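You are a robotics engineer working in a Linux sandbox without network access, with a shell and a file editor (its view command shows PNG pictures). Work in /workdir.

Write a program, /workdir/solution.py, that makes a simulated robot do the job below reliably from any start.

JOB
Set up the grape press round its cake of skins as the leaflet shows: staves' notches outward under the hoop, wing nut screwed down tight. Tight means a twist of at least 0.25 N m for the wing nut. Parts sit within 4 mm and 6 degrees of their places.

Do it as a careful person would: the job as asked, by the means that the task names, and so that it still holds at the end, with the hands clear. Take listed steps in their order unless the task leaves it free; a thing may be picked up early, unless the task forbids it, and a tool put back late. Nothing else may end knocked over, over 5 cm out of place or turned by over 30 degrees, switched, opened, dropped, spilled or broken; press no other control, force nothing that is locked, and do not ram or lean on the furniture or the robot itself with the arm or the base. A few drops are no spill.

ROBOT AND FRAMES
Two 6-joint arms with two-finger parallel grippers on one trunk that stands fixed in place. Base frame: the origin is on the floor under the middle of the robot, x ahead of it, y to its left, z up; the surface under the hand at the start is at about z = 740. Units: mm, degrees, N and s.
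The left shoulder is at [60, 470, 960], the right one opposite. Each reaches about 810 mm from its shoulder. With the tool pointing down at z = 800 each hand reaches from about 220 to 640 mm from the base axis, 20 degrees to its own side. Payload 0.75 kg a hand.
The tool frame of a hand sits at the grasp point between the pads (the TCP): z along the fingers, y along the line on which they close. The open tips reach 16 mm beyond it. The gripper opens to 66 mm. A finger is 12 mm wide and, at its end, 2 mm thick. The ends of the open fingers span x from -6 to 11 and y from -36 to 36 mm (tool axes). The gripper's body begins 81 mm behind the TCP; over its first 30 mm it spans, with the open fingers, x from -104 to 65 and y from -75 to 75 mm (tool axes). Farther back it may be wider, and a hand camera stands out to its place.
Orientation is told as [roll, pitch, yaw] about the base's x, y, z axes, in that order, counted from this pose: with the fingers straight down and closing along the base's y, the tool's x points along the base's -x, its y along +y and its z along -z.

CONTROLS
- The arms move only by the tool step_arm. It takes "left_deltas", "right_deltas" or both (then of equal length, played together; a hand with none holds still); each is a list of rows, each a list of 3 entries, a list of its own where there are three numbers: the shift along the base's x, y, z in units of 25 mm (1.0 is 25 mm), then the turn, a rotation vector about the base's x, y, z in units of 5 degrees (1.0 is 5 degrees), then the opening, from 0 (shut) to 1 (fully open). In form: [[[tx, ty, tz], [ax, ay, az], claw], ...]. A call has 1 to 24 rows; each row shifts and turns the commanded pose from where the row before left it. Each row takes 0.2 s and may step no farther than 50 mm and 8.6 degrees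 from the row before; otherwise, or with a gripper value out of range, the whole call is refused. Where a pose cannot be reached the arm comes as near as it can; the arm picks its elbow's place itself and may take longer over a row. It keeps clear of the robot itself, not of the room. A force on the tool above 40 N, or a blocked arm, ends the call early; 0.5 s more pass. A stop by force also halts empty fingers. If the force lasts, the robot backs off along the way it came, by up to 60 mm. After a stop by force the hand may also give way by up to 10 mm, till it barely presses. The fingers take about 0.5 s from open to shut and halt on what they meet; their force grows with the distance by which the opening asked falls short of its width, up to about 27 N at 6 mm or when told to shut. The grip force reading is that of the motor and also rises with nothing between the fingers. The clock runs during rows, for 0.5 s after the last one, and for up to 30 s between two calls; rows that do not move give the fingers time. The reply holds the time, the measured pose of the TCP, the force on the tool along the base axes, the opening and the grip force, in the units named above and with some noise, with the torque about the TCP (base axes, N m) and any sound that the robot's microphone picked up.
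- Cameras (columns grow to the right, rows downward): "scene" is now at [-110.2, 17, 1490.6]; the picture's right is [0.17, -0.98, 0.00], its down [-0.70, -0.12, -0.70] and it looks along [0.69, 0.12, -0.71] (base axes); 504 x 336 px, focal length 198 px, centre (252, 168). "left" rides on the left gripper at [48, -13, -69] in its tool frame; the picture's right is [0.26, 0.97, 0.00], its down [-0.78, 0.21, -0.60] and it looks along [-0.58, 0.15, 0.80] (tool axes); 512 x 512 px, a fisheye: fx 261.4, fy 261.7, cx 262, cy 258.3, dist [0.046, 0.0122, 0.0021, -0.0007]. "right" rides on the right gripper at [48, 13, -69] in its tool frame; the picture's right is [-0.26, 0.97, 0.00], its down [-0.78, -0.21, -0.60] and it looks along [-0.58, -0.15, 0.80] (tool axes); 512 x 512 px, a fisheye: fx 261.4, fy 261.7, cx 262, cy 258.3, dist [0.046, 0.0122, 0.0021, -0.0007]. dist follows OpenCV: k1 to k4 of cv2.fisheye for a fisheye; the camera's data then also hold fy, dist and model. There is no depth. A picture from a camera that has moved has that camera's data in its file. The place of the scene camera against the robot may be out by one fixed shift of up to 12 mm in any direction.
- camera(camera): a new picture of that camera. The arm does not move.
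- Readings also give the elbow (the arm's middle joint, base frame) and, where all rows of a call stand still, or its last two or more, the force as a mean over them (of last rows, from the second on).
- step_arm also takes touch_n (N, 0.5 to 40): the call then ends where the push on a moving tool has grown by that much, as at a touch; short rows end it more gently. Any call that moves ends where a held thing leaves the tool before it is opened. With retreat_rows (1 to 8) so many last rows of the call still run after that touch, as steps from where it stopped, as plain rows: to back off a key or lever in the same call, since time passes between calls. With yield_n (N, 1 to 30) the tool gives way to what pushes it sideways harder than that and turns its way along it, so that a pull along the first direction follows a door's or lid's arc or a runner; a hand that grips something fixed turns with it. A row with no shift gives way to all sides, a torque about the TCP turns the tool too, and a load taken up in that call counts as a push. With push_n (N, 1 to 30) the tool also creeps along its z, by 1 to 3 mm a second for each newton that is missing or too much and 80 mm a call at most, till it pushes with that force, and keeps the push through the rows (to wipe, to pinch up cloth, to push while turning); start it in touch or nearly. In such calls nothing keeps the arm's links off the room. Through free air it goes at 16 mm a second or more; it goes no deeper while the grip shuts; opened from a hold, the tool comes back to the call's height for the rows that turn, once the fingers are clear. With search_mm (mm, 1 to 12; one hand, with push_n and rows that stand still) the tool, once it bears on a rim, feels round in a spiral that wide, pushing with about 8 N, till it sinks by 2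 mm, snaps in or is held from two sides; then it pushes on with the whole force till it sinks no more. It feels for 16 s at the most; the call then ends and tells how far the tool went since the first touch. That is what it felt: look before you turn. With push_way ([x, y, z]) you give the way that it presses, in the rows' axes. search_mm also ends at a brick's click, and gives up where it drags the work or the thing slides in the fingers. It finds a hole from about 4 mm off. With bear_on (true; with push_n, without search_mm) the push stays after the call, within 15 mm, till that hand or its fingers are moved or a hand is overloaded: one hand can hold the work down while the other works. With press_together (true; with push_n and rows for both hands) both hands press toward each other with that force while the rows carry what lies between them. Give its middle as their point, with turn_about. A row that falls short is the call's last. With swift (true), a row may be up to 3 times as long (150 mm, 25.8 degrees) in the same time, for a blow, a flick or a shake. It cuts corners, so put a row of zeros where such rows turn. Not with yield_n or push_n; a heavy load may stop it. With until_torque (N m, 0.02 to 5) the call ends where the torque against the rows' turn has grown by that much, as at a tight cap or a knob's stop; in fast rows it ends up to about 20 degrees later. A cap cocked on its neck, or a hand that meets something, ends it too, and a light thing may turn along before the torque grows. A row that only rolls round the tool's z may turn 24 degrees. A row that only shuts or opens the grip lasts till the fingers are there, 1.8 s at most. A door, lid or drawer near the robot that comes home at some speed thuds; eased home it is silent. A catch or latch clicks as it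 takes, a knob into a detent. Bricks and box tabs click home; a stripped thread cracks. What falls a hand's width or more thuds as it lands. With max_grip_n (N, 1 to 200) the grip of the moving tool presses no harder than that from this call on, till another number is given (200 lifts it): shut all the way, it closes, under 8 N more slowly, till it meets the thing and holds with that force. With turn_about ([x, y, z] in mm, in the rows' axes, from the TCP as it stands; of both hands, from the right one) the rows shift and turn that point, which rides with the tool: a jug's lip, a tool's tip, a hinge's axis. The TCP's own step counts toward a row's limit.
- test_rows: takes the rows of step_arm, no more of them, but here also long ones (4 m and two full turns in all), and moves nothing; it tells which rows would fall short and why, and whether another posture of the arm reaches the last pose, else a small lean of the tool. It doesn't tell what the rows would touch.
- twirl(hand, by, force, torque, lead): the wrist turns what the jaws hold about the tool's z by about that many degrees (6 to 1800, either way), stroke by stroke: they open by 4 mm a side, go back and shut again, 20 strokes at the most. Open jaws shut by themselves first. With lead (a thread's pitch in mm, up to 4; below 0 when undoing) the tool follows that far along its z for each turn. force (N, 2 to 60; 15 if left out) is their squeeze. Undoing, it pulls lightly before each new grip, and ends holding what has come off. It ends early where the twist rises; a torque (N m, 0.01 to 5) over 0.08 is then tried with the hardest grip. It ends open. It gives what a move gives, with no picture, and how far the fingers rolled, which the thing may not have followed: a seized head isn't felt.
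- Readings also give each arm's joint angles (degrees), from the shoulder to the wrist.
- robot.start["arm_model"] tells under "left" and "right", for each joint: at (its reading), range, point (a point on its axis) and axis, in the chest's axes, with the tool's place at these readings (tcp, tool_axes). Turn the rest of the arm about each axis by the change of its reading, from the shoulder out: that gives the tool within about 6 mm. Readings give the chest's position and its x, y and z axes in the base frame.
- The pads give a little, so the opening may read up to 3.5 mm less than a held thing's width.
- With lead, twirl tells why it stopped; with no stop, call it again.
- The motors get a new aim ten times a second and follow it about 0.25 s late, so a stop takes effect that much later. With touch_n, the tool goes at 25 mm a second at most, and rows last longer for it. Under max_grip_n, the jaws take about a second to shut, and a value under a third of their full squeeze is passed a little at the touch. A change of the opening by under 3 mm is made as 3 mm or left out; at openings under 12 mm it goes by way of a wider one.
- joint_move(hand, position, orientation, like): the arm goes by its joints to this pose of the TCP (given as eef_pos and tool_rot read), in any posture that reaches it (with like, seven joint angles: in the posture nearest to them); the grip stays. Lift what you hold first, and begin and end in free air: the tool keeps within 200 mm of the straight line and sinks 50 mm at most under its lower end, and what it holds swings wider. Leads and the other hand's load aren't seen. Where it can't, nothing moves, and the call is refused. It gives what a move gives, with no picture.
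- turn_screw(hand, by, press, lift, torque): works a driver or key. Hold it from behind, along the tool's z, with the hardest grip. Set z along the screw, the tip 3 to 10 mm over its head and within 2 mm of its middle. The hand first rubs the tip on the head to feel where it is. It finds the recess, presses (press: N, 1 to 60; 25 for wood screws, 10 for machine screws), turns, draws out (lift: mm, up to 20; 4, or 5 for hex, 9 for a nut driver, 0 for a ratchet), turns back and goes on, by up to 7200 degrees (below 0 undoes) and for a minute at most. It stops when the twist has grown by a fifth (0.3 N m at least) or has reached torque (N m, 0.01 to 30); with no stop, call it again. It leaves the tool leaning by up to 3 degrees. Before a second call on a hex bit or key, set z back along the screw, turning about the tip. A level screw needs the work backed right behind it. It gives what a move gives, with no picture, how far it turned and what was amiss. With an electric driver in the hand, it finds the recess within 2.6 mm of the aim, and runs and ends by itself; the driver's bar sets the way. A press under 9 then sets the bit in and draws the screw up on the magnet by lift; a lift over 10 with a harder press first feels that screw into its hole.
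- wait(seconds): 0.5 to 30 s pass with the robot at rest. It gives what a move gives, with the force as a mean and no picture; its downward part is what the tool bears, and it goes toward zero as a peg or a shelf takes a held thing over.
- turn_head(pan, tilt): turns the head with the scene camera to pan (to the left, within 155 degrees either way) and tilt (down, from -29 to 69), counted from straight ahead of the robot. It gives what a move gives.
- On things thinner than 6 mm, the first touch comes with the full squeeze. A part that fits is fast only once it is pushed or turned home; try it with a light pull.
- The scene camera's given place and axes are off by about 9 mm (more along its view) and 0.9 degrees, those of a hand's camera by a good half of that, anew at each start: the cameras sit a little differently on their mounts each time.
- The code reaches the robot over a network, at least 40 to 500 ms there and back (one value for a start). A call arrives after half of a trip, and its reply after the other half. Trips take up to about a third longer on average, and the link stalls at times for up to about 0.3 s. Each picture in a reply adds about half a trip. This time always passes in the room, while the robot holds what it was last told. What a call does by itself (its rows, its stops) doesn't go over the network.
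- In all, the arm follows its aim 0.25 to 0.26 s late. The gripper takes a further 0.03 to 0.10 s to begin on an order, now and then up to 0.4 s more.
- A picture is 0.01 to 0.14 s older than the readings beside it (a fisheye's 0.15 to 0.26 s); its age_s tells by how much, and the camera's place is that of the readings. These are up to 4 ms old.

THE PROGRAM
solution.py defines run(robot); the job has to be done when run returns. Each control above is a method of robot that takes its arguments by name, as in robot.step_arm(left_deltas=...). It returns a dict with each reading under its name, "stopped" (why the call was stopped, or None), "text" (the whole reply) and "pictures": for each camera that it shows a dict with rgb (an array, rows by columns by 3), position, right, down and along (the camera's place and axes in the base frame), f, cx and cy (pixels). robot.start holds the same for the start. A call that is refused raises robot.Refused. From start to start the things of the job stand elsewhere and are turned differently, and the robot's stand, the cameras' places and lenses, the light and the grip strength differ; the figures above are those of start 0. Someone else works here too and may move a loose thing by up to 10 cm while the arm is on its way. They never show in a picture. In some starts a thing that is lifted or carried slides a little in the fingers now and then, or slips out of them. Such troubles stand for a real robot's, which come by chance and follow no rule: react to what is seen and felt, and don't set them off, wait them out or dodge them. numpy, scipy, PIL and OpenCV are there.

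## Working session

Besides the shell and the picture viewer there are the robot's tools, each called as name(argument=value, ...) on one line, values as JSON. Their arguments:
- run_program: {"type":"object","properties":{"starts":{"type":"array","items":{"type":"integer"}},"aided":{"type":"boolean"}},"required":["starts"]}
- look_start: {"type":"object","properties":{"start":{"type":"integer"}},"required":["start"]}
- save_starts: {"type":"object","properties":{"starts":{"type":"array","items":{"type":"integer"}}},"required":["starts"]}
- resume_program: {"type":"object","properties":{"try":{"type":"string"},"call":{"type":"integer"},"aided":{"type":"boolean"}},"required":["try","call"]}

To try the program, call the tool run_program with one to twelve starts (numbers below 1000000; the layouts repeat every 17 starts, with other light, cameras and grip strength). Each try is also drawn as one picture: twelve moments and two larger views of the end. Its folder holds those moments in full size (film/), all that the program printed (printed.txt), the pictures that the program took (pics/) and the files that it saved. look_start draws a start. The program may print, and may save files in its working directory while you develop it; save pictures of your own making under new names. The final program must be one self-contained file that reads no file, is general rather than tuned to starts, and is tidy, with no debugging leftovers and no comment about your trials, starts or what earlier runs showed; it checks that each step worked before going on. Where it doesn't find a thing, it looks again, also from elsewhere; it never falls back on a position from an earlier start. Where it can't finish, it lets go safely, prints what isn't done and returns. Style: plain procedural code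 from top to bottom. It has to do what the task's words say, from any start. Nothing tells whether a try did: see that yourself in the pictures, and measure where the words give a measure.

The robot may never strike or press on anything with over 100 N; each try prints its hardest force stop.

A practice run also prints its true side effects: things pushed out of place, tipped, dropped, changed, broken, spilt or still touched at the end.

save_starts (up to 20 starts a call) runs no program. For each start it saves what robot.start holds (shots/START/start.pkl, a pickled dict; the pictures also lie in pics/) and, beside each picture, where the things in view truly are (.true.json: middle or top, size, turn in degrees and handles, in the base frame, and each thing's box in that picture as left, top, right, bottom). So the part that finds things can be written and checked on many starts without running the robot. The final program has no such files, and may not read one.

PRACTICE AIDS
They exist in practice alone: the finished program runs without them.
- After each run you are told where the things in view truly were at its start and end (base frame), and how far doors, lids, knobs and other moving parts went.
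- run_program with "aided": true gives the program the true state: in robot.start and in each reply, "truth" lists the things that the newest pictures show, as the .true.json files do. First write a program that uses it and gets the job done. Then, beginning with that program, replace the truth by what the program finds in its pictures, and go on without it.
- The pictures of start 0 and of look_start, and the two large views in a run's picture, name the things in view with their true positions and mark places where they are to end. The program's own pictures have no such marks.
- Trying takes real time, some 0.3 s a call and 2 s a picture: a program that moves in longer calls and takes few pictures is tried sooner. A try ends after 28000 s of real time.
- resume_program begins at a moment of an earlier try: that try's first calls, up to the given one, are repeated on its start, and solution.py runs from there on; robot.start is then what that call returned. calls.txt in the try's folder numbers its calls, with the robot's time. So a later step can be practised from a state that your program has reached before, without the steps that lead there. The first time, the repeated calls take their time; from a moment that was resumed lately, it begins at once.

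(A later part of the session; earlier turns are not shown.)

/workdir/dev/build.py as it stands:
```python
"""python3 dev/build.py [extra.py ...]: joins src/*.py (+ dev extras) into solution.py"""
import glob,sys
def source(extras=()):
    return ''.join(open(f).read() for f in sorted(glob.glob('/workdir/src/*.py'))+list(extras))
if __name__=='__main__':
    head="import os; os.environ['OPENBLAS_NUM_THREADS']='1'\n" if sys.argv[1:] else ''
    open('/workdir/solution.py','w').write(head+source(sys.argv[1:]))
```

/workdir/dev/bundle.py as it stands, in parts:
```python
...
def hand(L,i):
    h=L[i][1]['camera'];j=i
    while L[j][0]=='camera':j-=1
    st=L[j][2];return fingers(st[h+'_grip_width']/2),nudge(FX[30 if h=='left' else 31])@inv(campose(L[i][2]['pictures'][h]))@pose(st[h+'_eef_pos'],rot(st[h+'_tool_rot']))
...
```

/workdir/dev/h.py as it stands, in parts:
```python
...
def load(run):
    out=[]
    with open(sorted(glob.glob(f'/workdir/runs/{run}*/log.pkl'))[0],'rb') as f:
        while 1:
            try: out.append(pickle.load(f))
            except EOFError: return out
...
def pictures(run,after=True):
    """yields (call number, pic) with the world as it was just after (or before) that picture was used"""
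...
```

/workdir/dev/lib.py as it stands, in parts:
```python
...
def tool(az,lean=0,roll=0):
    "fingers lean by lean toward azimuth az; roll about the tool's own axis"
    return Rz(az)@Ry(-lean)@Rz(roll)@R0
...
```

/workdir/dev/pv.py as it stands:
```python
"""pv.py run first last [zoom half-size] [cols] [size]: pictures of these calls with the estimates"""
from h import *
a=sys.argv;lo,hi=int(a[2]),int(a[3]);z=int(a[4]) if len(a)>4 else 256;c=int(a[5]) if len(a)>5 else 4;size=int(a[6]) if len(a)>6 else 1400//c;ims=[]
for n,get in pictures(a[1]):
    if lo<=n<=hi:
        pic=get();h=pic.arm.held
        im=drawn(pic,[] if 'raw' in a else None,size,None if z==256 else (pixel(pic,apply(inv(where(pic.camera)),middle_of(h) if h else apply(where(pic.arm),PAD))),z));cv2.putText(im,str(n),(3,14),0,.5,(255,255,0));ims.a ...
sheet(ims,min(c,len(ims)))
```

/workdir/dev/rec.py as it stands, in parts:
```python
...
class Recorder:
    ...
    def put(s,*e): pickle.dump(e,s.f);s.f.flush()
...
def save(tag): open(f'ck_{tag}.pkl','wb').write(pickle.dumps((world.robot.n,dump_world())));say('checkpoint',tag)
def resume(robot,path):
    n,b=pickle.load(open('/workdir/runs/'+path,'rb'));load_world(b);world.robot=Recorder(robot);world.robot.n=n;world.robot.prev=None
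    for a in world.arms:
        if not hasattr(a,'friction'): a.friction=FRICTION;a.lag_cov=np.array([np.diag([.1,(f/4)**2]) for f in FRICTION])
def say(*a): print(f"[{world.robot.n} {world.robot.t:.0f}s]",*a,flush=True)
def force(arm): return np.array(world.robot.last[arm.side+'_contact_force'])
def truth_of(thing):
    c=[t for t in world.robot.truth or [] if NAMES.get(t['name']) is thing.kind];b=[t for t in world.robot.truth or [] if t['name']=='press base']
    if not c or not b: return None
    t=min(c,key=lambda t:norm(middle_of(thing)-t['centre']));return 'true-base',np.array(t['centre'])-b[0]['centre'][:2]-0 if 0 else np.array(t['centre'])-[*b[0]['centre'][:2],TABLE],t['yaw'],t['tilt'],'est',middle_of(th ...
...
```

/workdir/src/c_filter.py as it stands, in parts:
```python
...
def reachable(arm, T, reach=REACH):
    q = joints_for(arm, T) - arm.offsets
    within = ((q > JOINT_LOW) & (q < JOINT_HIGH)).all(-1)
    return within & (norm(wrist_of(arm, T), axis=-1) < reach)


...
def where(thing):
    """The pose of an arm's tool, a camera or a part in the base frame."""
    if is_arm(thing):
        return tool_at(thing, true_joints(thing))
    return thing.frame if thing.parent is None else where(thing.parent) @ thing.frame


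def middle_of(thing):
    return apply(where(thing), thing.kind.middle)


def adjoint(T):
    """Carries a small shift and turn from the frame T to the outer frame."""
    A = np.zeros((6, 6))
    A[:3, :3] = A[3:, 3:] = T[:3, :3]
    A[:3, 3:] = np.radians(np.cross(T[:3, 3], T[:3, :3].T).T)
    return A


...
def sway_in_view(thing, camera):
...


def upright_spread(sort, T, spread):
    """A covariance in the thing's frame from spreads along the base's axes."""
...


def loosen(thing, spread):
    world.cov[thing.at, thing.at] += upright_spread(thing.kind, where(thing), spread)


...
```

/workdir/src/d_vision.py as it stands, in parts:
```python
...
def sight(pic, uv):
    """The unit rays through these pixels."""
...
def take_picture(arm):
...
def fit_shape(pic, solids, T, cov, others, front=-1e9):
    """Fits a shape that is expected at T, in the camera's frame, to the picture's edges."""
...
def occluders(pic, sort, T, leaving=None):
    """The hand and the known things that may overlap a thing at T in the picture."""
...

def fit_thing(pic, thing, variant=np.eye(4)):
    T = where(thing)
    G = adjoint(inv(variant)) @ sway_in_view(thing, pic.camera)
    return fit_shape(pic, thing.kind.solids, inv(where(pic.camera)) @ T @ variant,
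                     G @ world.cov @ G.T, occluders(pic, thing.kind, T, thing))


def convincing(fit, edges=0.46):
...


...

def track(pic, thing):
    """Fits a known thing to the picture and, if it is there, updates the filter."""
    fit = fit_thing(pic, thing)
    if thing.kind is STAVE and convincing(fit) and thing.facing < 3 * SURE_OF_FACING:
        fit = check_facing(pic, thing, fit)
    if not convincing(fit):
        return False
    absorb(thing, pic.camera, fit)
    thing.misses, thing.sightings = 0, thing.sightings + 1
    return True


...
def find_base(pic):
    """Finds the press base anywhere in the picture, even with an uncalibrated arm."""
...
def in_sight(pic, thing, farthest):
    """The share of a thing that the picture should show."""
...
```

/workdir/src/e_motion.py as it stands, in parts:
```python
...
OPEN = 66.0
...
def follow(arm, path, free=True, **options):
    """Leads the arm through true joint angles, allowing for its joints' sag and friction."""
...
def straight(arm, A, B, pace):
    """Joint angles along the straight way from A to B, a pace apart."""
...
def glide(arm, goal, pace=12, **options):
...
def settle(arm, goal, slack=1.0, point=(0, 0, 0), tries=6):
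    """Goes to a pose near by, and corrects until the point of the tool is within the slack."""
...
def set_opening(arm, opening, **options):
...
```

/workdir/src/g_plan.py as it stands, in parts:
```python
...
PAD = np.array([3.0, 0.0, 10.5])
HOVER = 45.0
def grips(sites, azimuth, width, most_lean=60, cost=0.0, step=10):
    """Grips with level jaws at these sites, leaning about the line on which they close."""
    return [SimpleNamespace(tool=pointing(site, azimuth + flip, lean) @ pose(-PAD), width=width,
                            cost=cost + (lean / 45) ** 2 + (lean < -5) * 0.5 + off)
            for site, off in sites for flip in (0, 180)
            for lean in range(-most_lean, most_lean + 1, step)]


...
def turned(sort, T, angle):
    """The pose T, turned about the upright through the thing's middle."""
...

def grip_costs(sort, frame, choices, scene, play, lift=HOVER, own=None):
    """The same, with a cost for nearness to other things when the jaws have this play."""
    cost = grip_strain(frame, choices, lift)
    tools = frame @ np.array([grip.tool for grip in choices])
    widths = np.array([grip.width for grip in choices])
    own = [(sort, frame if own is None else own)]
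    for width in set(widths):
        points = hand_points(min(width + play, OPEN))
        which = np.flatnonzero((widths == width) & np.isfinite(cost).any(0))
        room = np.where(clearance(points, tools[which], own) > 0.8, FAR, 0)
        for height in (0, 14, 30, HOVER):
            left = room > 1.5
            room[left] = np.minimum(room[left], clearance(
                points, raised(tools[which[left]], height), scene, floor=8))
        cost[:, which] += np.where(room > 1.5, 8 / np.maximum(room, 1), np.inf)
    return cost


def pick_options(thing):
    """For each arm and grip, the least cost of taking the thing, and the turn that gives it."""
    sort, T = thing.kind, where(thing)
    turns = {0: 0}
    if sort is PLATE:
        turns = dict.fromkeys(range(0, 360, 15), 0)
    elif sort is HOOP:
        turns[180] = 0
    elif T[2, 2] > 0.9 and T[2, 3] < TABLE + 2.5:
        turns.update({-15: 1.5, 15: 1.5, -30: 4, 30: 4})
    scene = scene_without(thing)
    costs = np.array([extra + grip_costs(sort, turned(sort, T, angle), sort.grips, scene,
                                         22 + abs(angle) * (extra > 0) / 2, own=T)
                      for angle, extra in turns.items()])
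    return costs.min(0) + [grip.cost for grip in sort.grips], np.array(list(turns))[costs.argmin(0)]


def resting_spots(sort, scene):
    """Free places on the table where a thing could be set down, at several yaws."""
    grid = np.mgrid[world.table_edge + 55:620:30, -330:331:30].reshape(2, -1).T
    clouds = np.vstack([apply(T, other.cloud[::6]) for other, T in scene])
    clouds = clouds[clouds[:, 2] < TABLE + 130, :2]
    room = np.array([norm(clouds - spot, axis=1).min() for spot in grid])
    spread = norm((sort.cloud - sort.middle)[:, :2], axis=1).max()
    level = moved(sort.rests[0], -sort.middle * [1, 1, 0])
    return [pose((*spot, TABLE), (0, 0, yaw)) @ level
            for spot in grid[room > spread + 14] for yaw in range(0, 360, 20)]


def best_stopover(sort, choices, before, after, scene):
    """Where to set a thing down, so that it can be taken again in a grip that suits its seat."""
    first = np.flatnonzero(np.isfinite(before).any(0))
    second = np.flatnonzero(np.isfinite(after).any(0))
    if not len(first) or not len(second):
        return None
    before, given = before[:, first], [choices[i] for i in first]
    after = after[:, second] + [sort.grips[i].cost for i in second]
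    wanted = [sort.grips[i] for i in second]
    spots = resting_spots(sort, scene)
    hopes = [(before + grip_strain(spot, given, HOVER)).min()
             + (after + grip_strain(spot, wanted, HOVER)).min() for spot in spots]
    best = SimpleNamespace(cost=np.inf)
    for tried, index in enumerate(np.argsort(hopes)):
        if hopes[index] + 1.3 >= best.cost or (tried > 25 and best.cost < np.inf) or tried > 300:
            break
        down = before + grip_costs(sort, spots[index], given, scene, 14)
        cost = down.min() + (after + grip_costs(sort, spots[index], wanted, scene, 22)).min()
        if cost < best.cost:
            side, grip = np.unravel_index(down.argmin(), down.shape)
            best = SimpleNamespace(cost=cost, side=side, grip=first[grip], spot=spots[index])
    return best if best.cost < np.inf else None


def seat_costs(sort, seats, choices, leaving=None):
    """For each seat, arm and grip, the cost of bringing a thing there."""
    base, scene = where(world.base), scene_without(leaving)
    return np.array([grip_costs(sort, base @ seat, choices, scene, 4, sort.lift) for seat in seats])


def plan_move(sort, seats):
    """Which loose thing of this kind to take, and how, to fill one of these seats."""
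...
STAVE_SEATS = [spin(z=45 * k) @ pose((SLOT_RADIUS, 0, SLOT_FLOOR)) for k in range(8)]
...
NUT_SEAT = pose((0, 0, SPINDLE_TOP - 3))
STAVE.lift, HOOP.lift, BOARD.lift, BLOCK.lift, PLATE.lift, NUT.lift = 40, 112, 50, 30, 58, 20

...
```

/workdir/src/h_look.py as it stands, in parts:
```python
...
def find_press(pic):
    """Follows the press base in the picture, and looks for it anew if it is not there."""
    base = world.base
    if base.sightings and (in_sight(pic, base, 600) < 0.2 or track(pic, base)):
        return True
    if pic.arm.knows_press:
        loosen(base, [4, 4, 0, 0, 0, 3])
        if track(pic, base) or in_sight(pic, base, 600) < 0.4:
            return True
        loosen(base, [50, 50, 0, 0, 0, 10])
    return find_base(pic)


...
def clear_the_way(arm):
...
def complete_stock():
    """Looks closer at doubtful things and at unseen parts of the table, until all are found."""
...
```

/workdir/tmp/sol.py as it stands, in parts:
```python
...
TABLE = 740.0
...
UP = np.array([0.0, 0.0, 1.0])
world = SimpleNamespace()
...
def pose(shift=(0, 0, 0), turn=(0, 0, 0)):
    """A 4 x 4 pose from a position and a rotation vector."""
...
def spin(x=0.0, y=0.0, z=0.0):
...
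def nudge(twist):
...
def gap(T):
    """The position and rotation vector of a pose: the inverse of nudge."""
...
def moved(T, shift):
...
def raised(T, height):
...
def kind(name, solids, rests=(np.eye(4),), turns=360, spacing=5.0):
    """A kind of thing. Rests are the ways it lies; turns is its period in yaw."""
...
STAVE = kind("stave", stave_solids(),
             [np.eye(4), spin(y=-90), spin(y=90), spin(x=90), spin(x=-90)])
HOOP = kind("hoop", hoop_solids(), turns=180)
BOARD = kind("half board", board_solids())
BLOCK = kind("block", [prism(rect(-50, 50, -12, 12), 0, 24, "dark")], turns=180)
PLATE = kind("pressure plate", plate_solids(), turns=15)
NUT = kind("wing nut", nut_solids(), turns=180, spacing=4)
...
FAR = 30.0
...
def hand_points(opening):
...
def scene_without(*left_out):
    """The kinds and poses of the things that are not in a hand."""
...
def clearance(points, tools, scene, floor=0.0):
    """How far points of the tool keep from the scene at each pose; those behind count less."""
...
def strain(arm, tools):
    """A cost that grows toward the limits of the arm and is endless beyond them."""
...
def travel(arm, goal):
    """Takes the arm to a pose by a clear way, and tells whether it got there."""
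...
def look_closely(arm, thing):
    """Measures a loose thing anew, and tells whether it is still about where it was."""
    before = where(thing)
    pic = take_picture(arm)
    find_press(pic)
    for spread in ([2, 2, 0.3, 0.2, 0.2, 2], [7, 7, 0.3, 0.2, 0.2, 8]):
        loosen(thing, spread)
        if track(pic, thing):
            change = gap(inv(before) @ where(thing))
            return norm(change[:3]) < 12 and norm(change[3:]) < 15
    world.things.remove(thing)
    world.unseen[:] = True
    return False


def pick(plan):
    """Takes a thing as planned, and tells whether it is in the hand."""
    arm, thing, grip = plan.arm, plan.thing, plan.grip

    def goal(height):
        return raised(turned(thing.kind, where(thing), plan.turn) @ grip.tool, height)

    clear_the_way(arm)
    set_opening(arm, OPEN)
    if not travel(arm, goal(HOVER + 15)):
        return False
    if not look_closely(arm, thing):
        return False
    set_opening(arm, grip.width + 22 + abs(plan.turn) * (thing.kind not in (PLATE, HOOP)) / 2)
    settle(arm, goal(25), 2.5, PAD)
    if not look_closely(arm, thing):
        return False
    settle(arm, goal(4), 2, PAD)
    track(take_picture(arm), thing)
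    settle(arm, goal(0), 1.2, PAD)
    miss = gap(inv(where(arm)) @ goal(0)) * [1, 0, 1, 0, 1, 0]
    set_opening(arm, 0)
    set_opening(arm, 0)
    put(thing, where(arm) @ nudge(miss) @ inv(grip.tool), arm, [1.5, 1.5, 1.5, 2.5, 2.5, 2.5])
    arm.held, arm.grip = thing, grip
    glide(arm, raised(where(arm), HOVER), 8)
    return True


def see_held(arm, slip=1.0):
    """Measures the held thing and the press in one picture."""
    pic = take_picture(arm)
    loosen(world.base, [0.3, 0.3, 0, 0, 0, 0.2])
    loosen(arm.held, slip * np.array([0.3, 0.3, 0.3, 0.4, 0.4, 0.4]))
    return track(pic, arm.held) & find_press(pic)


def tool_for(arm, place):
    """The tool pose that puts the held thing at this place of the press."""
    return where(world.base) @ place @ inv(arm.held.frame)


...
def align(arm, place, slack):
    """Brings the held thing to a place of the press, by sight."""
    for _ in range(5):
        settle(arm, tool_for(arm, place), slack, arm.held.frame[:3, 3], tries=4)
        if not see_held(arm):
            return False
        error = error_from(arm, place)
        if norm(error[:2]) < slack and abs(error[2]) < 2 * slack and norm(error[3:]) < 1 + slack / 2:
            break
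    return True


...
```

```bash
cd /workdir; python3 - <<'E'
import re
def sub(f,a,b,c=1):
    s=open(f).read(); assert s.count(a)>=1,(f,a); open(f,'w').write(s.replace(a,b) if c==0 else s.replace(a,b,c))
# filter: doubts as covariances
sub('src/c_filter.py','''def loosen(thing, spread):
    world.cov[thing.at, thing.at] += upright_spread(thing.kind, where(thing), spread)
''','''def doubt_of(thing, spread):
    return upright_spread(thing.kind, where(thing), spread)


def loosen(thing, spread):
    world.cov[thing.at, thing.at] += doubt_of(thing, spread)
''')
sub('src/d_vision.py','''def fit_thing(pic, thing, variant=np.eye(4)):
    T = where(thing)
    G = adjoint(inv(variant)) @ sway_in_view(thing, pic.camera)
    return fit_shape(pic, thing.kind.solids, inv(where(pic.camera)) @ T @ variant,
                     G @ world.cov @ G.T, occluders(pic, thing.kind, T, thing))
''','''def fit_thing(pic, thing, variant=np.eye(4), doubt=0):
    T = where(thing)
    G = adjoint(inv(variant)) @ sway_in_view(thing, pic.camera)
    return fit_shape(pic, thing.kind.solids, inv(where(pic.camera)) @ T @ variant,
                     G @ world.cov @ G.T + doubt, occluders(pic, thing.kind, T, thing))
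''')
sub('src/d_vision.py','''def track(pic, thing):
    """Fits a known thing to the picture and, if it is there, updates the filter."""
    fit = fit_thing(pic, thing)
''','''def track(pic, thing, doubts=()):
    """Fits a known thing to the picture and, if it is there, updates the filter.

    Doubts are covariances of moves that it may have made; one is taken if it fits much better.
    """
    fit, taken = fit_thing(pic, thing), 0
    for doubt in doubts:
        rival = fit_thing(pic, thing, doubt=doubt)
        if convincing(rival) and (not convincing(fit) or rival.merit > 1.08 * fit.merit + 2):
            fit, taken = rival, doubt
    world.cov[thing.at, thing.at] += taken
''')
sub('src/h_look.py','''    if base.sightings and (in_sight(pic, base, 600) < 0.2 or track(pic, base)):
        return True
    if pic.arm.knows_press:
        loosen(base, [4, 4, 0, 0, 0, 3])
        if track(pic, base) or in_sight(pic, base, 600) < 0.4:
            return True
        loosen(base, [50, 50, 0, 0, 0, 10])
    return find_base(pic)
''','''    share = in_sight(pic, base, 600)
    if share < 0.2 or track(pic, base, [doubt_of(base, [4, 4, 0, 0, 0, 3])]) or share < 0.4:
        return True
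    loosen(base, [50, 50, 0, 0, 0, 10])
    return find_base(pic)
''')
# planning
sub('src/g_plan.py','''def grip_costs(sort, frame, choices, scene, play, lift=HOVER, own=None):
    """The same, with a cost for nearness to other things when the jaws have this play."""
''','''def grip_costs(frame, choices, scene, play, lift=HOVER, own=()):
    """The same, with a cost for nearness to other things when the jaws have this play."""
    least = min(grip.least_room for grip in choices)
''')
sub('src/g_plan.py','''    own = [(sort, frame if own is None else own)]
''','')
sub('src/g_plan.py','''        room = np.where(clearance(points, tools[which], own) > 0.8, FAR, 0)
        for height in (0, 14, 30, HOVER):
            left = room > 1.5''','''        room = np.where(clearance(points, tools[which], list(own), FAR) > 0.8, FAR, -FAR)
        for height in (0, 14, 30, HOVER):
            left = room > least''')
sub('src/g_plan.py','np.where(room > 1.5, 8 /','np.where(room > least, 8 /')
sub('src/g_plan.py','''width=width,
                            cost=cost + (lean / 45) ** 2 + (lean < -5) * 0.5 + off)''','''width=width,
                            cost=cost + (lean / 45) ** 2 + (lean < -5) * 0.5 + off, least_room=1.5)''')
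sub('src/g_plan.py','''extra + grip_costs(sort, turned(sort, T, angle), sort.grips, scene,
                                         22 + abs(angle) * (extra > 0) / 2, own=T)''','''extra + grip_costs(turned(sort, T, angle), sort.grips, scene,
                                         22 + abs(angle) * (extra > 0) / 2, own=[(sort, T)])''')
sub('src/g_plan.py','''        down = before + grip_costs(sort, spots[index], given, scene, 14)
        cost = down.min() + (after + grip_costs(sort, spots[index], wanted, scene, 22)).min()
        if cost < best.cost:
            side, grip = np.unravel_index(down.argmin(), down.shape)
            best = SimpleNamespace(cost=cost, side=side, grip=first[grip], spot=spots[index])''','''        spot = spots[index]
        down = before + grip_costs(spot, given, scene, 14)
        cost = down.min() + (after + grip_costs(spot, wanted, scene, 22, own=[(sort, spot)])).min()
        if cost < best.cost:
            side, grip = np.unravel_index(down.argmin(), down.shape)
            best = SimpleNamespace(cost=cost, side=side, grip=first[grip], spot=spot)''')
sub('src/g_plan.py','grip_costs(sort, base @ seat,','grip_costs(base @ seat,')
E
cat > src/i_handle.py <<'E'


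# ------------------------------------------------------------------ taking and setting down

def forget(thing):
    world.things.remove(thing)
    world.unseen[:] = True


def still_there(pic, thing):
    """Measures a loose thing anew, and tells whether it is still about where it was."""
    before = where(thing)
    loosen(thing, [1.5, 1.5, 0.3, 0.2, 0.2, 1.5])
    if not track(pic, thing, [doubt_of(thing, [7, 7, 0.3, 0.2, 0.2, 8])]):
        forget(thing)
        return False
    change = gap(inv(before) @ where(thing))
    return norm(change[:3]) < 12 and norm(change[3:]) < 15


def rise(arm, height):
    """Lifts the hand straight up, and toward the shoulder where the arm is too short for that."""
    inward = (arm.shoulder - where(arm)[:3, 3]) * [1, 1, 0]
    goals = [moved(where(arm), height * (UP + share * inward / norm(inward)))
             for share in (0, 0.15, 0.3, 0.6, 1)]
    return not glide(arm, next((goal for goal in goals if reachable(arm, goal)), goals[-1]), 8)


def pick(plan):
    """Takes a thing as planned, and tells whether it is in the hand."""
    arm, thing, grip = plan.arm, plan.thing, plan.grip

    def goal(height):
        return raised(turned(thing.kind, where(thing), plan.turn) @ grip.tool, height)

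    clear_the_way(arm)
    set_opening(arm, OPEN)
    if not travel(arm, goal(HOVER)):
        return False
    pic = take_picture(arm)
    if not (find_press(pic) and still_there(pic, thing)):
        return False
    set_opening(arm, grip.width + 22 + abs(plan.turn) * (thing.kind not in (PLATE, HOOP)) / 2)
    for height, slack in ((22, 2.5), (4, 2)):
        settle(arm, goal(height), slack, PAD)
        if not still_there(take_picture(arm), thing):
            rise(arm, HOVER - height)
            return False
    settle(arm, goal(0), 1.2, PAD)
    miss = gap(inv(where(arm)) @ goal(0)) * [1, 0, 1, 0, 1, 0]
    set_opening(arm, 0)
    set_opening(arm, 0)
    if not -4.5 < arm.width - grip.width < 2.5:
        set_opening(arm, grip.width + 22)
        rise(arm, HOVER)
        return False
    lift = HOVER if where(thing)[2, 3] < TABLE + 60 else thing.kind.lift
    put(thing, where(arm) @ nudge(miss) @ inv(grip.tool), arm, [1.5, 1.5, 1.5, 2.5, 2.5, 2.5])
    arm.held, arm.grip = thing, grip
    return rise(arm, lift) and see_held(arm)


def slide_of(arm, size):
    """The covariance of a slide between the jaws, in the held thing's frame."""
    A = adjoint(inv(arm.held.frame) @ pose(PAD))
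    return A @ np.diag(np.square(size * np.array([1, 0.3, 1, 0.7, 2.5, 0.7]))) @ A.T


def see_held(arm, slide=0.3):
    """Measures the held thing and the press in one picture."""
    if arm.width < 2.5:
        return False
    pic = take_picture(arm)
    loosen(world.base, [0.3, 0.3, 0, 0, 0, 0.2])
    world.cov[arm.held.at, arm.held.at] += slide_of(arm, slide)
    seen = track(pic, arm.held, [slide_of(arm, 3)]) or track(pic, arm.held, [slide_of(arm, 9)] * 2)
    return find_press(pic) and seen


def held_grip(arm):
    return SimpleNamespace(tool=inv(arm.held.frame), width=arm.grip.width, cost=0, least_room=-1)


def tool_for(arm, place):
    """The tool pose that puts the held thing at this place of the press."""
    return where(world.base) @ place @ inv(arm.held.frame)


def error_from(arm, place):
    return gap(inv(where(world.base) @ place) @ where(arm.held))


def align(arm, place, slack):
    """Brings the held thing to a place of the press, by sight."""
    for _ in range(5):
        settle(arm, tool_for(arm, place), slack, arm.held.frame[:3, 3], tries=4)
        if not see_held(arm):
            return False
        error = error_from(arm, place)
        if norm(error[:2]) < slack and abs(error[2]) < 2 * slack and norm(error[3:]) < 1 + slack / 2:
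            break
    return True


def feed(arm, places, pace=1.5):
    """Leads the held thing slowly through places of the press, where it may touch."""
    tools = [where(arm)] + [tool_for(arm, place) for place in places]
    path = [q for A, B in zip(tools, tools[1:]) for q in straight(arm, A, B, pace)]
    return not follow(arm, path, free=False)


def let_go(arm, play):
    """Opens the jaws, as far as the play or the room allows, and lifts the hand off the thing."""
    thing, scene = arm.held, scene_without()
    tools = np.array([raised(where(arm), height) for height in (0, 15, 30)])
    while play > 6 and clearance(hand_points(arm.grip.width + play), tools, scene, 8).min() < 1.5:
        play -= 2
    put(thing, where(thing), None, [2, 2, 2, 2, 2, 2])
    arm.held = None
    set_opening(arm, arm.grip.width + play)
    rise(arm, HOVER)
    return thing


def set_down(arm, spot):
    """Stands the held thing on the table."""
    def goal(height):
        return raised(spot, height) @ inv(arm.held.frame)

    if not (travel(arm, goal(HOVER)) and see_held(arm)):
        return False
    settle(arm, goal(12), 2)
    if not see_held(arm):
        return False
    settle(arm, goal(6), 2)
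    glide(arm, goal(-2.5), 1.5, free=False)
    thing = let_go(arm, 20)
    put(thing, spot, None, [3, 3, 0.3, 0.2, 0.2, 3])
    return still_there(take_picture(arm), thing)
E
cat > src/j_fit.py <<'E'


# ------------------------------------------------------------------ fitting the parts

def cornered(seat, end, tilt, out, along, height):
    """A stave over its slot, tilted so that the outer corner at one end of its foot is lowest."""
    corner = pose((6, 19 * end, 0))
    lean = spin(x=-6 * end * tilt, y=4 * tilt)
    return seat @ pose((out, along * end, height)) @ corner @ lean @ inv(corner)


def stave_entries(arm, seat):
    """The ways of tilting a stave that the hand has room for, the best first."""
    way = (where(world.base) @ seat)[:3, 3] - arm.shoulder
    ahead = 1 if way @ (where(world.base) @ seat)[:3, 1] > 0 else -1
    points, scene, entries = hand_points(arm.width), scene_without(), []
    for end, tilt in ((ahead, 1), (ahead, 0.6), (-ahead, 1), (-ahead, 0.6)):
        tools = np.array([tool_for(arm, cornered(seat, end, tilt, *place))
                          for place in ((-2, -6, 22), (4, -6, 11), (1, 1, 10))])
        if np.isfinite(strain(arm, tools)).all() and clearance(points, tools, scene).min() > 1:
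            entries.append((end, tilt))
    return entries[:1] * 2 + entries[1:3] + [(ahead, 0)]


def insert_stave(arm, seat):
    """Dips a corner of the foot into the slot, slides it to the slot's corner and rights it."""
    if not (travel(arm, tool_for(arm, seat @ pose((12, 0, 40)))) and see_held(arm)):
        return False
    for end, tilt in stave_entries(arm, seat):
        def at(share, *place):
            return cornered(seat, end, share * tilt, *place)

        if not align(arm, at(1, -2, -6, 22) if tilt else raised(seat, 20), 1.8 if tilt else 0.6):
            return False
        if tilt:
            feed(arm, [at(1, -2, -6, 13), at(1, 4, -6, 11.5), at(1, -1, -5, 11)])
            feed(arm, [at(1, 1, 3, 10)])
        feed(arm, [at(0, 0, 2 * (tilt > 0), 6), at(0, 0, 0, 1)])
        felt = error_from(arm, seat)[2]
        seen = see_held(arm, 0.8)
        error = error_from(arm, seat)
        say('  entry',end,tilt,'felt',felt.round(1),seen,error,force(arm))#DEV
        if seen and max(felt, error[2]) < 9 and norm(error[:2]) < 5:
            return True
        glide(arm, raised(where(arm), 26 - felt), 3)
        if not see_held(arm, 0.8):
            return False
    return False


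def lower_part(arm, seat):
    """Lines a part up over the mouth of its seat, eases it in, and lowers it the rest of the way."""
    sort = arm.held.kind
    if not (travel(arm, tool_for(arm, seat @ sort.approach)) and see_held(arm)):
        return False
    for _ in range(4):
        if not align(arm, raised(seat, sort.mouth + 6), sort.slack):
            return False
        say('  aligned',error_from(arm,seat),force(arm),gap(arm.held.frame@arm.grip.tool))#DEV
        for height in np.linspace(sort.mouth - 6, -1.5, 2 + int(sort.mouth / 25)):
            feed(arm, [raised(seat, height)])
            pre=error_from(arm,seat)[:3]#DEV
            if not see_held(arm, 0.8):
                return False
            error = error_from(arm, seat)
            say('  lower',round(height),pre,error,force(arm))#DEV
            if error[2] > max(height, -1) + 4:
                break
        else:
            if norm(error[:2]) < 3 and norm(error[3:]) < 4:
                return True
        feed(arm, [raised(seat, sort.mouth + 6)], 3)
    return False


def is_seated(pic, thing, seat):
    """Looks whether a part lies in its seat; if it does not, it counts as loose again."""
    put(thing, where(world.base) @ seat, world.base, [1, 1, 0.5, 1, 1, 1.5])
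    if not track(pic, thing, [doubt_of(thing, [3, 3, 5, 4, 4, 5])] * 2):
        say('  not seen in seat')#DEV
        forget(thing)
        return False
    error = gap(inv(seat @ pose(thing.kind.middle)) @ thing.frame @ pose(thing.kind.middle))
    say('  seated?',error,truth_of(thing))#DEV
    if norm(error[:3]) < 3.2 and norm(error[3:]) < 5:
        return True
    put(thing, where(thing), None, [1, 1, 1, 1, 1, 1])
    return False


def seat_for(arm, seats):
    """The seat that the held part can best be brought to in its present grip."""
    costs = seat_costs(arm.held.kind, seats, [held_grip(arm)])[:, world.arms.index(arm), 0]
    return seats[costs.argmin()] if costs.min() < np.inf else None


def stopover_for(arm, seats):
    """A place on the table from which the held part can be taken in a better grip."""
    sort = arm.held.kind
    before = np.array([[0 if other is arm else np.inf] for other in world.arms])
    after = seat_costs(sort, seats, sort.grips).min(0)
    return best_stopover(sort, [held_grip(arm)], before, after, scene_without())


def check_grip(arm):
    """Notices a part that has slipped out of the hand."""
    if arm.held is not None and arm.width < 2.5:
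        say('  LOST')#DEV
        forget(arm.held)
        arm.held = None
        set_opening(arm, 20)
        rise(arm, HOVER)


def fill(sort, seats):
    """Gets a part of this kind into one of these seats, and tells whether it lies there."""
    plan = None
    for _ in range(14):
        for arm in world.arms:
            check_grip(arm)
        if plan is None or plan.arm.held is None:
            complete_stock()
            plan = plan_move(sort, seats)
            if plan is None:
                return False
            say(sort.name,plan.arm.side,plan.grip.width,'lean',np.degrees(np.arccos(-plan.grip.tool[2,2])).round(),'turn',plan.turn,'cost',round(plan.cost,1),'stop' if plan.spot is not None else '',middle_of(plan.thing))#DEV
            ok=(#DEV
            pick(plan)
            );say('  pick',ok,plan.arm.width,gap(plan.arm.held.frame@plan.grip.tool) if plan.arm.held else '',force(plan.arm))#DEV
            continue
        arm = plan.arm
        seat = seat_for(arm, seats) if plan.spot is None else None
        if seat is None:
            stop = stopover_for(arm, seats)
            if stop is None:
                return False
            ok=(#DEV
            set_down(arm, stop.spot)
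            );say('  set down',ok,stop.spot[:2,3])#DEV
        elif (insert_stave if sort is STAVE else lower_part)(arm, seat):
            thing = let_go(arm, 14)
            pic = take_picture(arm)
            if find_press(pic) and is_seated(pic, thing, seat):
                return True
    return False
E
python3 - <<'E'
s=open('/workdir/src/g_plan.py').read()
a=s.index('STAVE.lift, HOOP.lift'); b=s.index('\n',a)
s=s[:a]+'''# How high above its seat a part first meets the press, how far it has to be lifted to come
# clear, where it is first brought, and how well it has to be lined up.
STAVE.lift = 40
HOOP.mouth, HOOP.lift, HOOP.approach, HOOP.slack = 23, 112, pose((0, 0, 112)), 1.5
BOARD.mouth, BOARD.lift, BOARD.approach, BOARD.slack = 30, 50, pose((22, 0, 50)), 1.0
BLOCK.mouth, BLOCK.lift, BLOCK.approach, BLOCK.slack = 6, 30, pose((0, 0, 82)), 1.0
PLATE.mouth, PLATE.lift, PLATE.approach, PLATE.slack = 44, 58, pose((0, 0, 58)), 0.8
NUT.mouth, NUT.lift, NUT.approach, NUT.slack = 3, 20, pose((0, 0, 20)), 0.8'''+s[b:]
open('/workdir/src/g_plan.py','w').write(s)
s=open('/workdir/dev/build.py').read()
s=s.replace("""    return ''.join(open(f).read() for f in sorted(glob.glob('/workdir/src/*.py'))+list(extras))""","""    s=''.join(open(f).read() for f in sorted(glob.glob('/workdir/src/*.py'))+list(extras))
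    return s if extras else ''.join(l for l in s.splitlines(True) if not l.rstrip().endswith('#DEV'))""")
open('/workdir/dev/build.py','w').write(s)
E
cat > dev/t5.py <<'E'
def run(robot):
    resume(robot,'015_start19/ck_a.pkl')
    for i,seat in enumerate(sorted(STAVE_SEATS,key=lambda s:-(where(world.base)@s)[0,3])):
        if not fill(STAVE,[seat]): say('FAILED');return
        save(f's{i}')
E
python3 dev/build.py dev/rec.py dev/t5.py; python3 -c "
import sys;sys.path.insert(0,'dev')
from pl import *
print([round([t['yaw'] for t in pickle.load(open(f'tmp/lay{n}.pkl','rb'))[0] if t['name']=='press base'][0]) for n in range(17)])
print([[t['centre'][:2] for t in pickle.load(open(f'tmp/lay{n}.pkl','rb'))[0] if t['name']=='press base'][0] for n in range(17)])
"; python3 dev/pl.py 2
```

```text
[-100, -88, -94, -89, 80, 180, -92, 3, -2, -90, -170, -90, -98, -1, -87, -90, -90]
[[419.0, 3.0], [451.0, -44.0], [367.0, -8.0], [474.0, -27.0], [500.0, -39.0], [522.0, 55.0], [474.0, -84.0], [499.0, -86.0], [415.0, -8.0], [535.0, 10.0], [483.0, 46.0], [435.0, -90.0], [461.0, -22.0], [474.0, -107.0], [508.0, -42.0], [421.0, -38.0], [420.0, 103.0]]
2 [367.  -8.] 0:r7/40=2 1:l7/30=3 7:l7/0>r7/30=3 2:l7/40=2 6:l7/40=4 3:l7/20=4 5:l7/30=3 4:l7/20=4 | r13/10t180=2 | r14/40=5 r14/40=8 | r24/10=5 r24/10=5 | r34/20=2 r32/20=2 48s
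```

resume_program(try="015_start19", call=46, aided=true)

```text
start 19: the program ran to its end; ended at 534 s after 221 calls; force stops 0; side effects: press stave is still touched; picture: runs/021_start19/film.png
truly, at the start (base frame, mm): press base middle [367.0, -8.0, 840.0], turned -94.0 degrees; oak stave middle [545.0, 164.0, 791.0], turned -133.0 degrees; oak stave middle [364.0, 379.0, 791.0], turned 102.0 degrees; oak stave middle [529.0, 265.0, 791.0], turned -96.0 degrees; oak stave middle [452.0, 421.0, 791.0], turned 55.0 degrees; oak stave middle [223.0, -50.0, 791.0], turned 30.0 degrees; oak stave middle [425.0, 127.0, 791.0], turned 91.0 degrees; oak stave middle [456.0, 266.0, 791.0], turned -121.0 degrees; oak stave middle [445.0, 198.0, 791.0], turned 122.0 degrees; iron hoop middle [272.0, -273.0, 749.0], turned -86.0 degrees; half board middle [431.0, -173.0, 760.0], turned -83.0 degrees; dark block middle [536.0, -280.0, 752.0], turned -68.0 degrees; half board middle [451.0, -391.0, 760.0], turned 1.0 degrees; dark block middle [305.0, -527.0, 752.0], turned -48.0 degrees; pressure plate middle [559.0, -530.0, 750.0], turned 104.0 degrees; wing nut middle [538.0, -134.0, 757.0], turned -96.0 degrees
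truly, at the end (base frame, mm): press base middle [368.0, -8.0, 840.0], turned -94.0 degrees; oak stave middle [545.0, 164.0, 791.0], turned -133.0 degrees; oak stave middle [613.0, 328.0, 834.0], turned 20.0 degrees; oak stave middle [529.0, 265.0, 791.0], turned -96.0 degrees; oak stave middle [484.0, 467.0, 746.0], turned -125.0 degrees; oak stave middle [428.0, -13.0, 817.0], turned -4.0 degrees; oak stave middle [448.0, 240.0, 746.0], turned 151.0 degrees; oak stave middle [455.0, 331.0, 746.0], turned -88.0 degrees; oak stave middle [467.0, 144.0, 746.0], turned 111.0 degrees; iron hoop middle [272.0, -273.0, 749.0], turned -86.0 degrees; half board middle [431.0, -173.0, 760.0], turned -83.0 degrees; dark block middle [536.0, -280.0, 752.0], turned -68.0 degrees; half board middle [451.0, -391.0, 760.0], turned 1.0 degrees; dark block middle [305.0, -527.0, 752.0], turned -48.0 degrees; pressure plate middle [559.0, -530.0, 750.0], turned 104.0 degrees; wing nut middle [538.0, -134.0, 757.0], turned -96.0 degrees
[46 0s] stave right 7 lean 40.0 turn 0 cost 2.4  [220.2 -50.  791.1]
[60 157s]   pick True 5.8 [ 1.3  0.1 -0.6 -0.  -0.6  0.2] [-0.3  0.5 -3. ]
[69 178s]   entry 1 1 felt 1.6 True [ 0.2  1.   1.3 -0.4 -0.5  0. ] [2.4 3.  1.8]
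[72 182s]   seated? [-0.3 -0.5  0.4  0.5 -0.2 -0.2] ('true-base', array([61., -5., 77.]), -4.0, 0, 'est', array([61. , -4.8, 77.4]))
[72 182s] checkpoint s0
[72 182s] stave left 7 lean 30.0 turn 0 cost 2.6  [423.1 128.2 791. ]
[87 211s]   pick False 29.0  [ 0.4 -0.4 -3.1]
[87 211s] stave left 7 lean 30.0 turn 0 cost 2.6  [423.1 129.7 791.1]
[101 228s]   pick True 5.8 [-0.5 -0.  -1.  -0.  -0.   0. ] [ 1.2 -0.1 -3. ]
[109 244s]   entry -1 1 felt 2.0 False [-0.1 -1.8  1.5 -0.2 -0.4 -0.3] [ 1.2 -1.9  2.8]
[119 260s]   entry -1 1 felt 18.4 True [-0.3  1.1 17.1  5.1 -0.2  0.3] [-1.9  1.9 16.2]
[129 274s]   entry -1 0.6 felt 19.4 True [-1.4  1.2 18.1  6.3  0.2 -0.2] [-2.1  1.4 15.4]
[137 289s]   set down False [221. -30.]
[141 297s]   set down False [221. -90.]
[151 315s]   set down False [401. 270.]
[163 355s] stave left 7 lean 30.0 turn 0 cost 3.1  [449.3 423.5 790.9]
[179 376s]   pick False 29.0  [ 1.  -0.1 -3.6]
[179 376s] stave left 7 lean 30.0 turn 0 cost 3.2  [448.7 423.  790.9]
[182 381s]   pick False 65.8  [ 3.5 -0.5 -2. ]
[191 399s] stave left 7 lean 30.0 turn 0 cost 3.6  [360.9 380.6 790.9]
[208 421s]   pick True 5.8 [-0.1 -0.1 -1.7  0.2 -0.5 -0. ] [ 0.5  0.4 -3.9]
[216 437s]   entry -1 1 felt 4.2 False [-0.6 -3.7  3.4 -0.3 -0.3 -0.1] [ 0.5 -0.7  6.6]
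[225 453s]   entry -1 1 felt 1.9 False [-0.4 -2.9  1.3 -0.2 -0.4 -0.2] [-0.9  0.1  8.9]
[233 468s]   entry -1 0.6 felt 18.2 False [ -2.7 -11.7  17.8  -2.3   0.1  -0.1] [-1.5  2.1 12.4]
[247 487s]   entry -1 1 felt 3.2 False [ 0.3 -2.6  2.3 -0.  -0.3  0.1] [ 2.  -1.6  1.8]
[256 504s]   entry -1 1 felt 18.4 False [ -2.1 -11.6  18.1  -2.3   0.2  -0. ] [-2.8  2.5 15.5]
[262 516s]   set down False [221.  -0.]
[265 530s]   set down False [611. 330.]
[267 534s]   set down False [611. 330.]
[267 534s] FAILED
```

```bash
cd /workdir; sed -n 27,110p runs/021_start19/calls.txt | cut -c1-150 | awk 'NR>44' | head -70; python3 dev/pv.py 021 73 112 130 5 280
```

```text
71 182.2 s step_arm
72 182.3 s camera
73 192.6 s step_arm
74 193.8 s step_arm
75 194.9 s step_arm
76 200.3 s step_arm
77 200.3 s camera
78 201.8 s step_arm
79 202.7 s step_arm
80 202.9 s camera
81 204.1 s step_arm
82 204.2 s camera
83 205.2 s step_arm
84 206.5 s step_arm
85 207.7 s step_arm
86 209.0 s step_arm
87 211.0 s step_arm
88 216.5 s step_arm
89 217.7 s step_arm
90 217.7 s camera
91 219.2 s step_arm
92 220.3 s step_arm
93 221.2 s step_arm
94 221.3 s camera
95 222.5 s step_arm
96 222.6 s camera
97 223.6 s step_arm
98 225.0 s step_arm
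99 226.1 s step_arm
100 228.1 s step_arm
101 228.1 s camera
102 231.4 s step_arm
103 231.6 s camera
104 233.0 s step_arm
105 233.1 s camera
106 237.2 s step_arm
107 239.0 s step_arm
108 243.6 s step_arm
109 243.6 s camera
110 246.3 s step_arm
```

View /workdir/tmp/a.png

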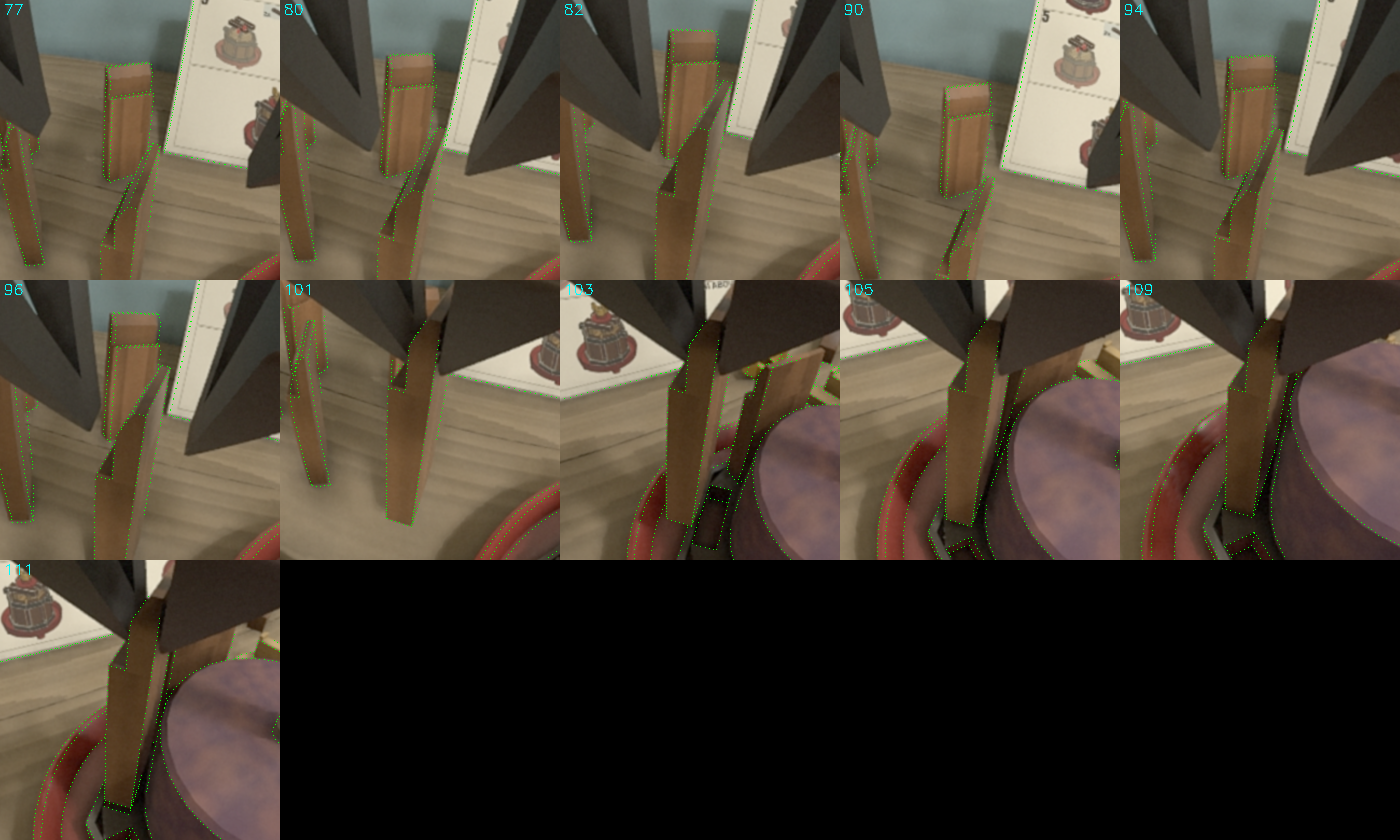

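```bash
cd /workdir; cat > dev/lg.py <<'E'
"""lg.py run lo hi: calls"""
from h import *
L=load(sys.argv[1]);n=None
first=[k['n'] for nm,k,r in L if nm=='world'][0];n=first-(L[1][0]!='world')
for nm,k,r in L[1:]:
    if nm=='world': continue
    n+=1
    if int(sys.argv[2])<=n<=int(sys.argv[3]):
        s='left' if 'left_deltas' in k or k.get('camera')=='left' or k.get('hand')=='left' else 'right'
        if nm=='camera': print(n,'cam',s[0]);continue
        rows=k.get(s+'_deltas',[])
        print(n,s[0],len(rows),f"o{rows[-1][2]*66:.0f}",'w',r[s+'_grip_width'],r[s+'_eef_pos'],r[s+'_contact_force'],r['stopped'] or '', 'OOR' if 'out of reach' in r['text'] else '',[l for l in r['text'].split('\n') if 'sound' in l] or '')
E
python3 dev/lg.py 021 83 87; python3 dev/lg.py 021 126 165; cat > dev/ft.py <<'E'
"""ft.py run n...: fit numbers of held thing and base, before the picture was used"""
from h import *
for n,get in pictures(sys.argv[1],after=False):
    if str(n) in sys.argv[2:]:
        pic=get()
        for t in (pic.arm.held,world.base):
            if t is None: continue
            f=fit_thing(pic,t);print(n,t.kind.name,f"share {in_sight(pic,t,600):.2f}",f and f"n {f.count} edges {f.edges:.2f} fill {f.fill:.2f} merit {f.merit:.0f}")
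E
python3 dev/ft.py 021 105 109 111 216 225
```

```text
83 l 2 o29 w 29.0 [413.2, 124.1, 838.2] [0.8, 0.2, 2.1]   
84 l 3 o0 w 11.0 [413.0, 125.6, 837.4] [-2.0, 3.5, 2.9]   
85 l 3 o0 w 11.0 [413.0, 125.6, 837.4] [-1.0, 3.3, 3.8]   
86 l 3 o29 w 29.0 [412.9, 124.6, 836.9] [0.2, 0.0, 1.9]   
87 l 7 o29 w 29.0 [411.3, 123.8, 880.8] [0.4, -0.4, -3.1]   
126 l 16 o0 w 5.8 [414.2, 34.0, 884.5] [-5.0, 5.3, 5.2]   
127 l 7 o0 w 5.8 [419.3, 26.8, 885.9] [-3.7, 5.0, 7.0]   
128 l 17 o0 w 5.8 [413.9, 28.5, 885.3] [-2.1, 1.4, 15.4]   
129 cam l
130 l 4 o0 w 5.8 [413.4, 28.1, 890.9] [0.5, 0.4, -3.6]   
131 cam l
132 l 24 o0 w 5.8 [197.1, 10.2, 893.7] [0.3, 3.5, 0.4]   
133 l 5 o0 w 5.8 [209.3, -26.1, 882.8] [0.4, 3.8, 0.4]   
134 cam l
135 l 4 o0 w 5.8 [209.4, -29.5, 849.4] [-0.3, -1.1, 1.5]   
136 l 2 o0 w 5.8 [208.2, -27.7, 846.9] [-1.0, -1.0, 0.7]   
137 cam l
138 l 8 o0 w 5.8 [206.5, -87.7, 877.9] [-0.3, 4.7, 0.1]   
139 cam l
140 l 4 o0 w 5.8 [208.7, -87.4, 847.8] [-1.1, -0.4, 1.2]   
141 cam l
142 l 24 o0 w 5.8 [389.2, 232.0, 885.0] [2.1, -4.2, -3.2]   
143 l 3 o0 w 5.8 [392.5, 255.5, 881.3] [2.5, -3.8, -2.8]   
144 cam l
145 l 5 o0 w 5.8 [394.0, 257.1, 844.0] [1.1, -0.3, 1.6]   
146 cam l
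147 l 2 o0 w 5.8 [393.8, 256.7, 838.4] [-2.9, 2.9, 1.8]   
148 l 7 o0 w 5.8 [394.8, 255.2, 834.2] [-1.9, 0.6, 9.0]   
149 l 3 o27 w 27.0 [396.0, 254.4, 833.9] [-1.4, 1.2, 8.4]   
150 l 7 o27 w 27.0 [398.1, 253.4, 880.2] [0.9, 0.1, -3.7]   
151 cam l
152 l 3 o66 w 65.8 [397.3, 253.0, 880.2] [0.3, -0.2, -3.0]   
153 l 24 o66 w 65.8 [340.2, 285.2, 931.6] [3.9, -2.2, 0.7]   
154 l 17 o66 w 65.8 [351.2, 316.6, 900.3] [0.3, -0.3, 1.4]   
155 cam l
156 l 3 o66 w 65.8 [350.5, 316.9, 899.3] [0.3, -1.5, 1.4]   
157 l 24 o66 w 65.8 [300.5, 331.5, 859.2] [-3.0, 1.4, 0.6]   
158 l 23 o66 w 65.8 [336.3, 250.8, 858.9] [-0.1, -1.2, 2.9]   
159 cam l
160 l 3 o66 w 65.8 [336.0, 251.8, 857.2] [0.3, -0.6, 2.1]   
161 l 24 o66 w 65.8 [402.1, 260.4, 862.1] [-3.9, 2.6, 0.6]   
162 l 8 o66 w 65.8 [427.2, 256.3, 875.3] [-4.1, 2.4, -0.3]   
163 cam l
164 l 3 o66 w 65.8 [427.6, 256.1, 875.5] [-3.6, 2.6, -0.1]   
165 l 16 o66 w 65.8 [442.5, 427.7, 889.7] [4.0, -0.2, -1.4]   
105 stave share 0.83 n 177 edges 0.73 fill 0.70 merit 81
105 press base share 0.56 n 634 edges 0.57 fill 0.61 merit 189
109 stave share 0.80 n 149 edges 0.63 fill 0.44 merit 41
109 press base share 0.51 n 632 edges 0.52 fill 0.58 merit 128
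111 stave share 0.83 n 181 edges 0.66 fill 0.51 merit 63
111 press base share 0.54 n 604 edges 0.56 fill 0.61 merit 172
216 stave share 0.78 n 154 edges 0.50 fill 0.41 merit 19
216 press base share 0.51 n 606 edges 0.53 fill 0.61 merit 140
225 stave share 0.76 n 155 edges 0.58 fill 0.42 merit 35
225 press base share 0.46 n 596 edges 0.53 fill 0.61 merit 130
```

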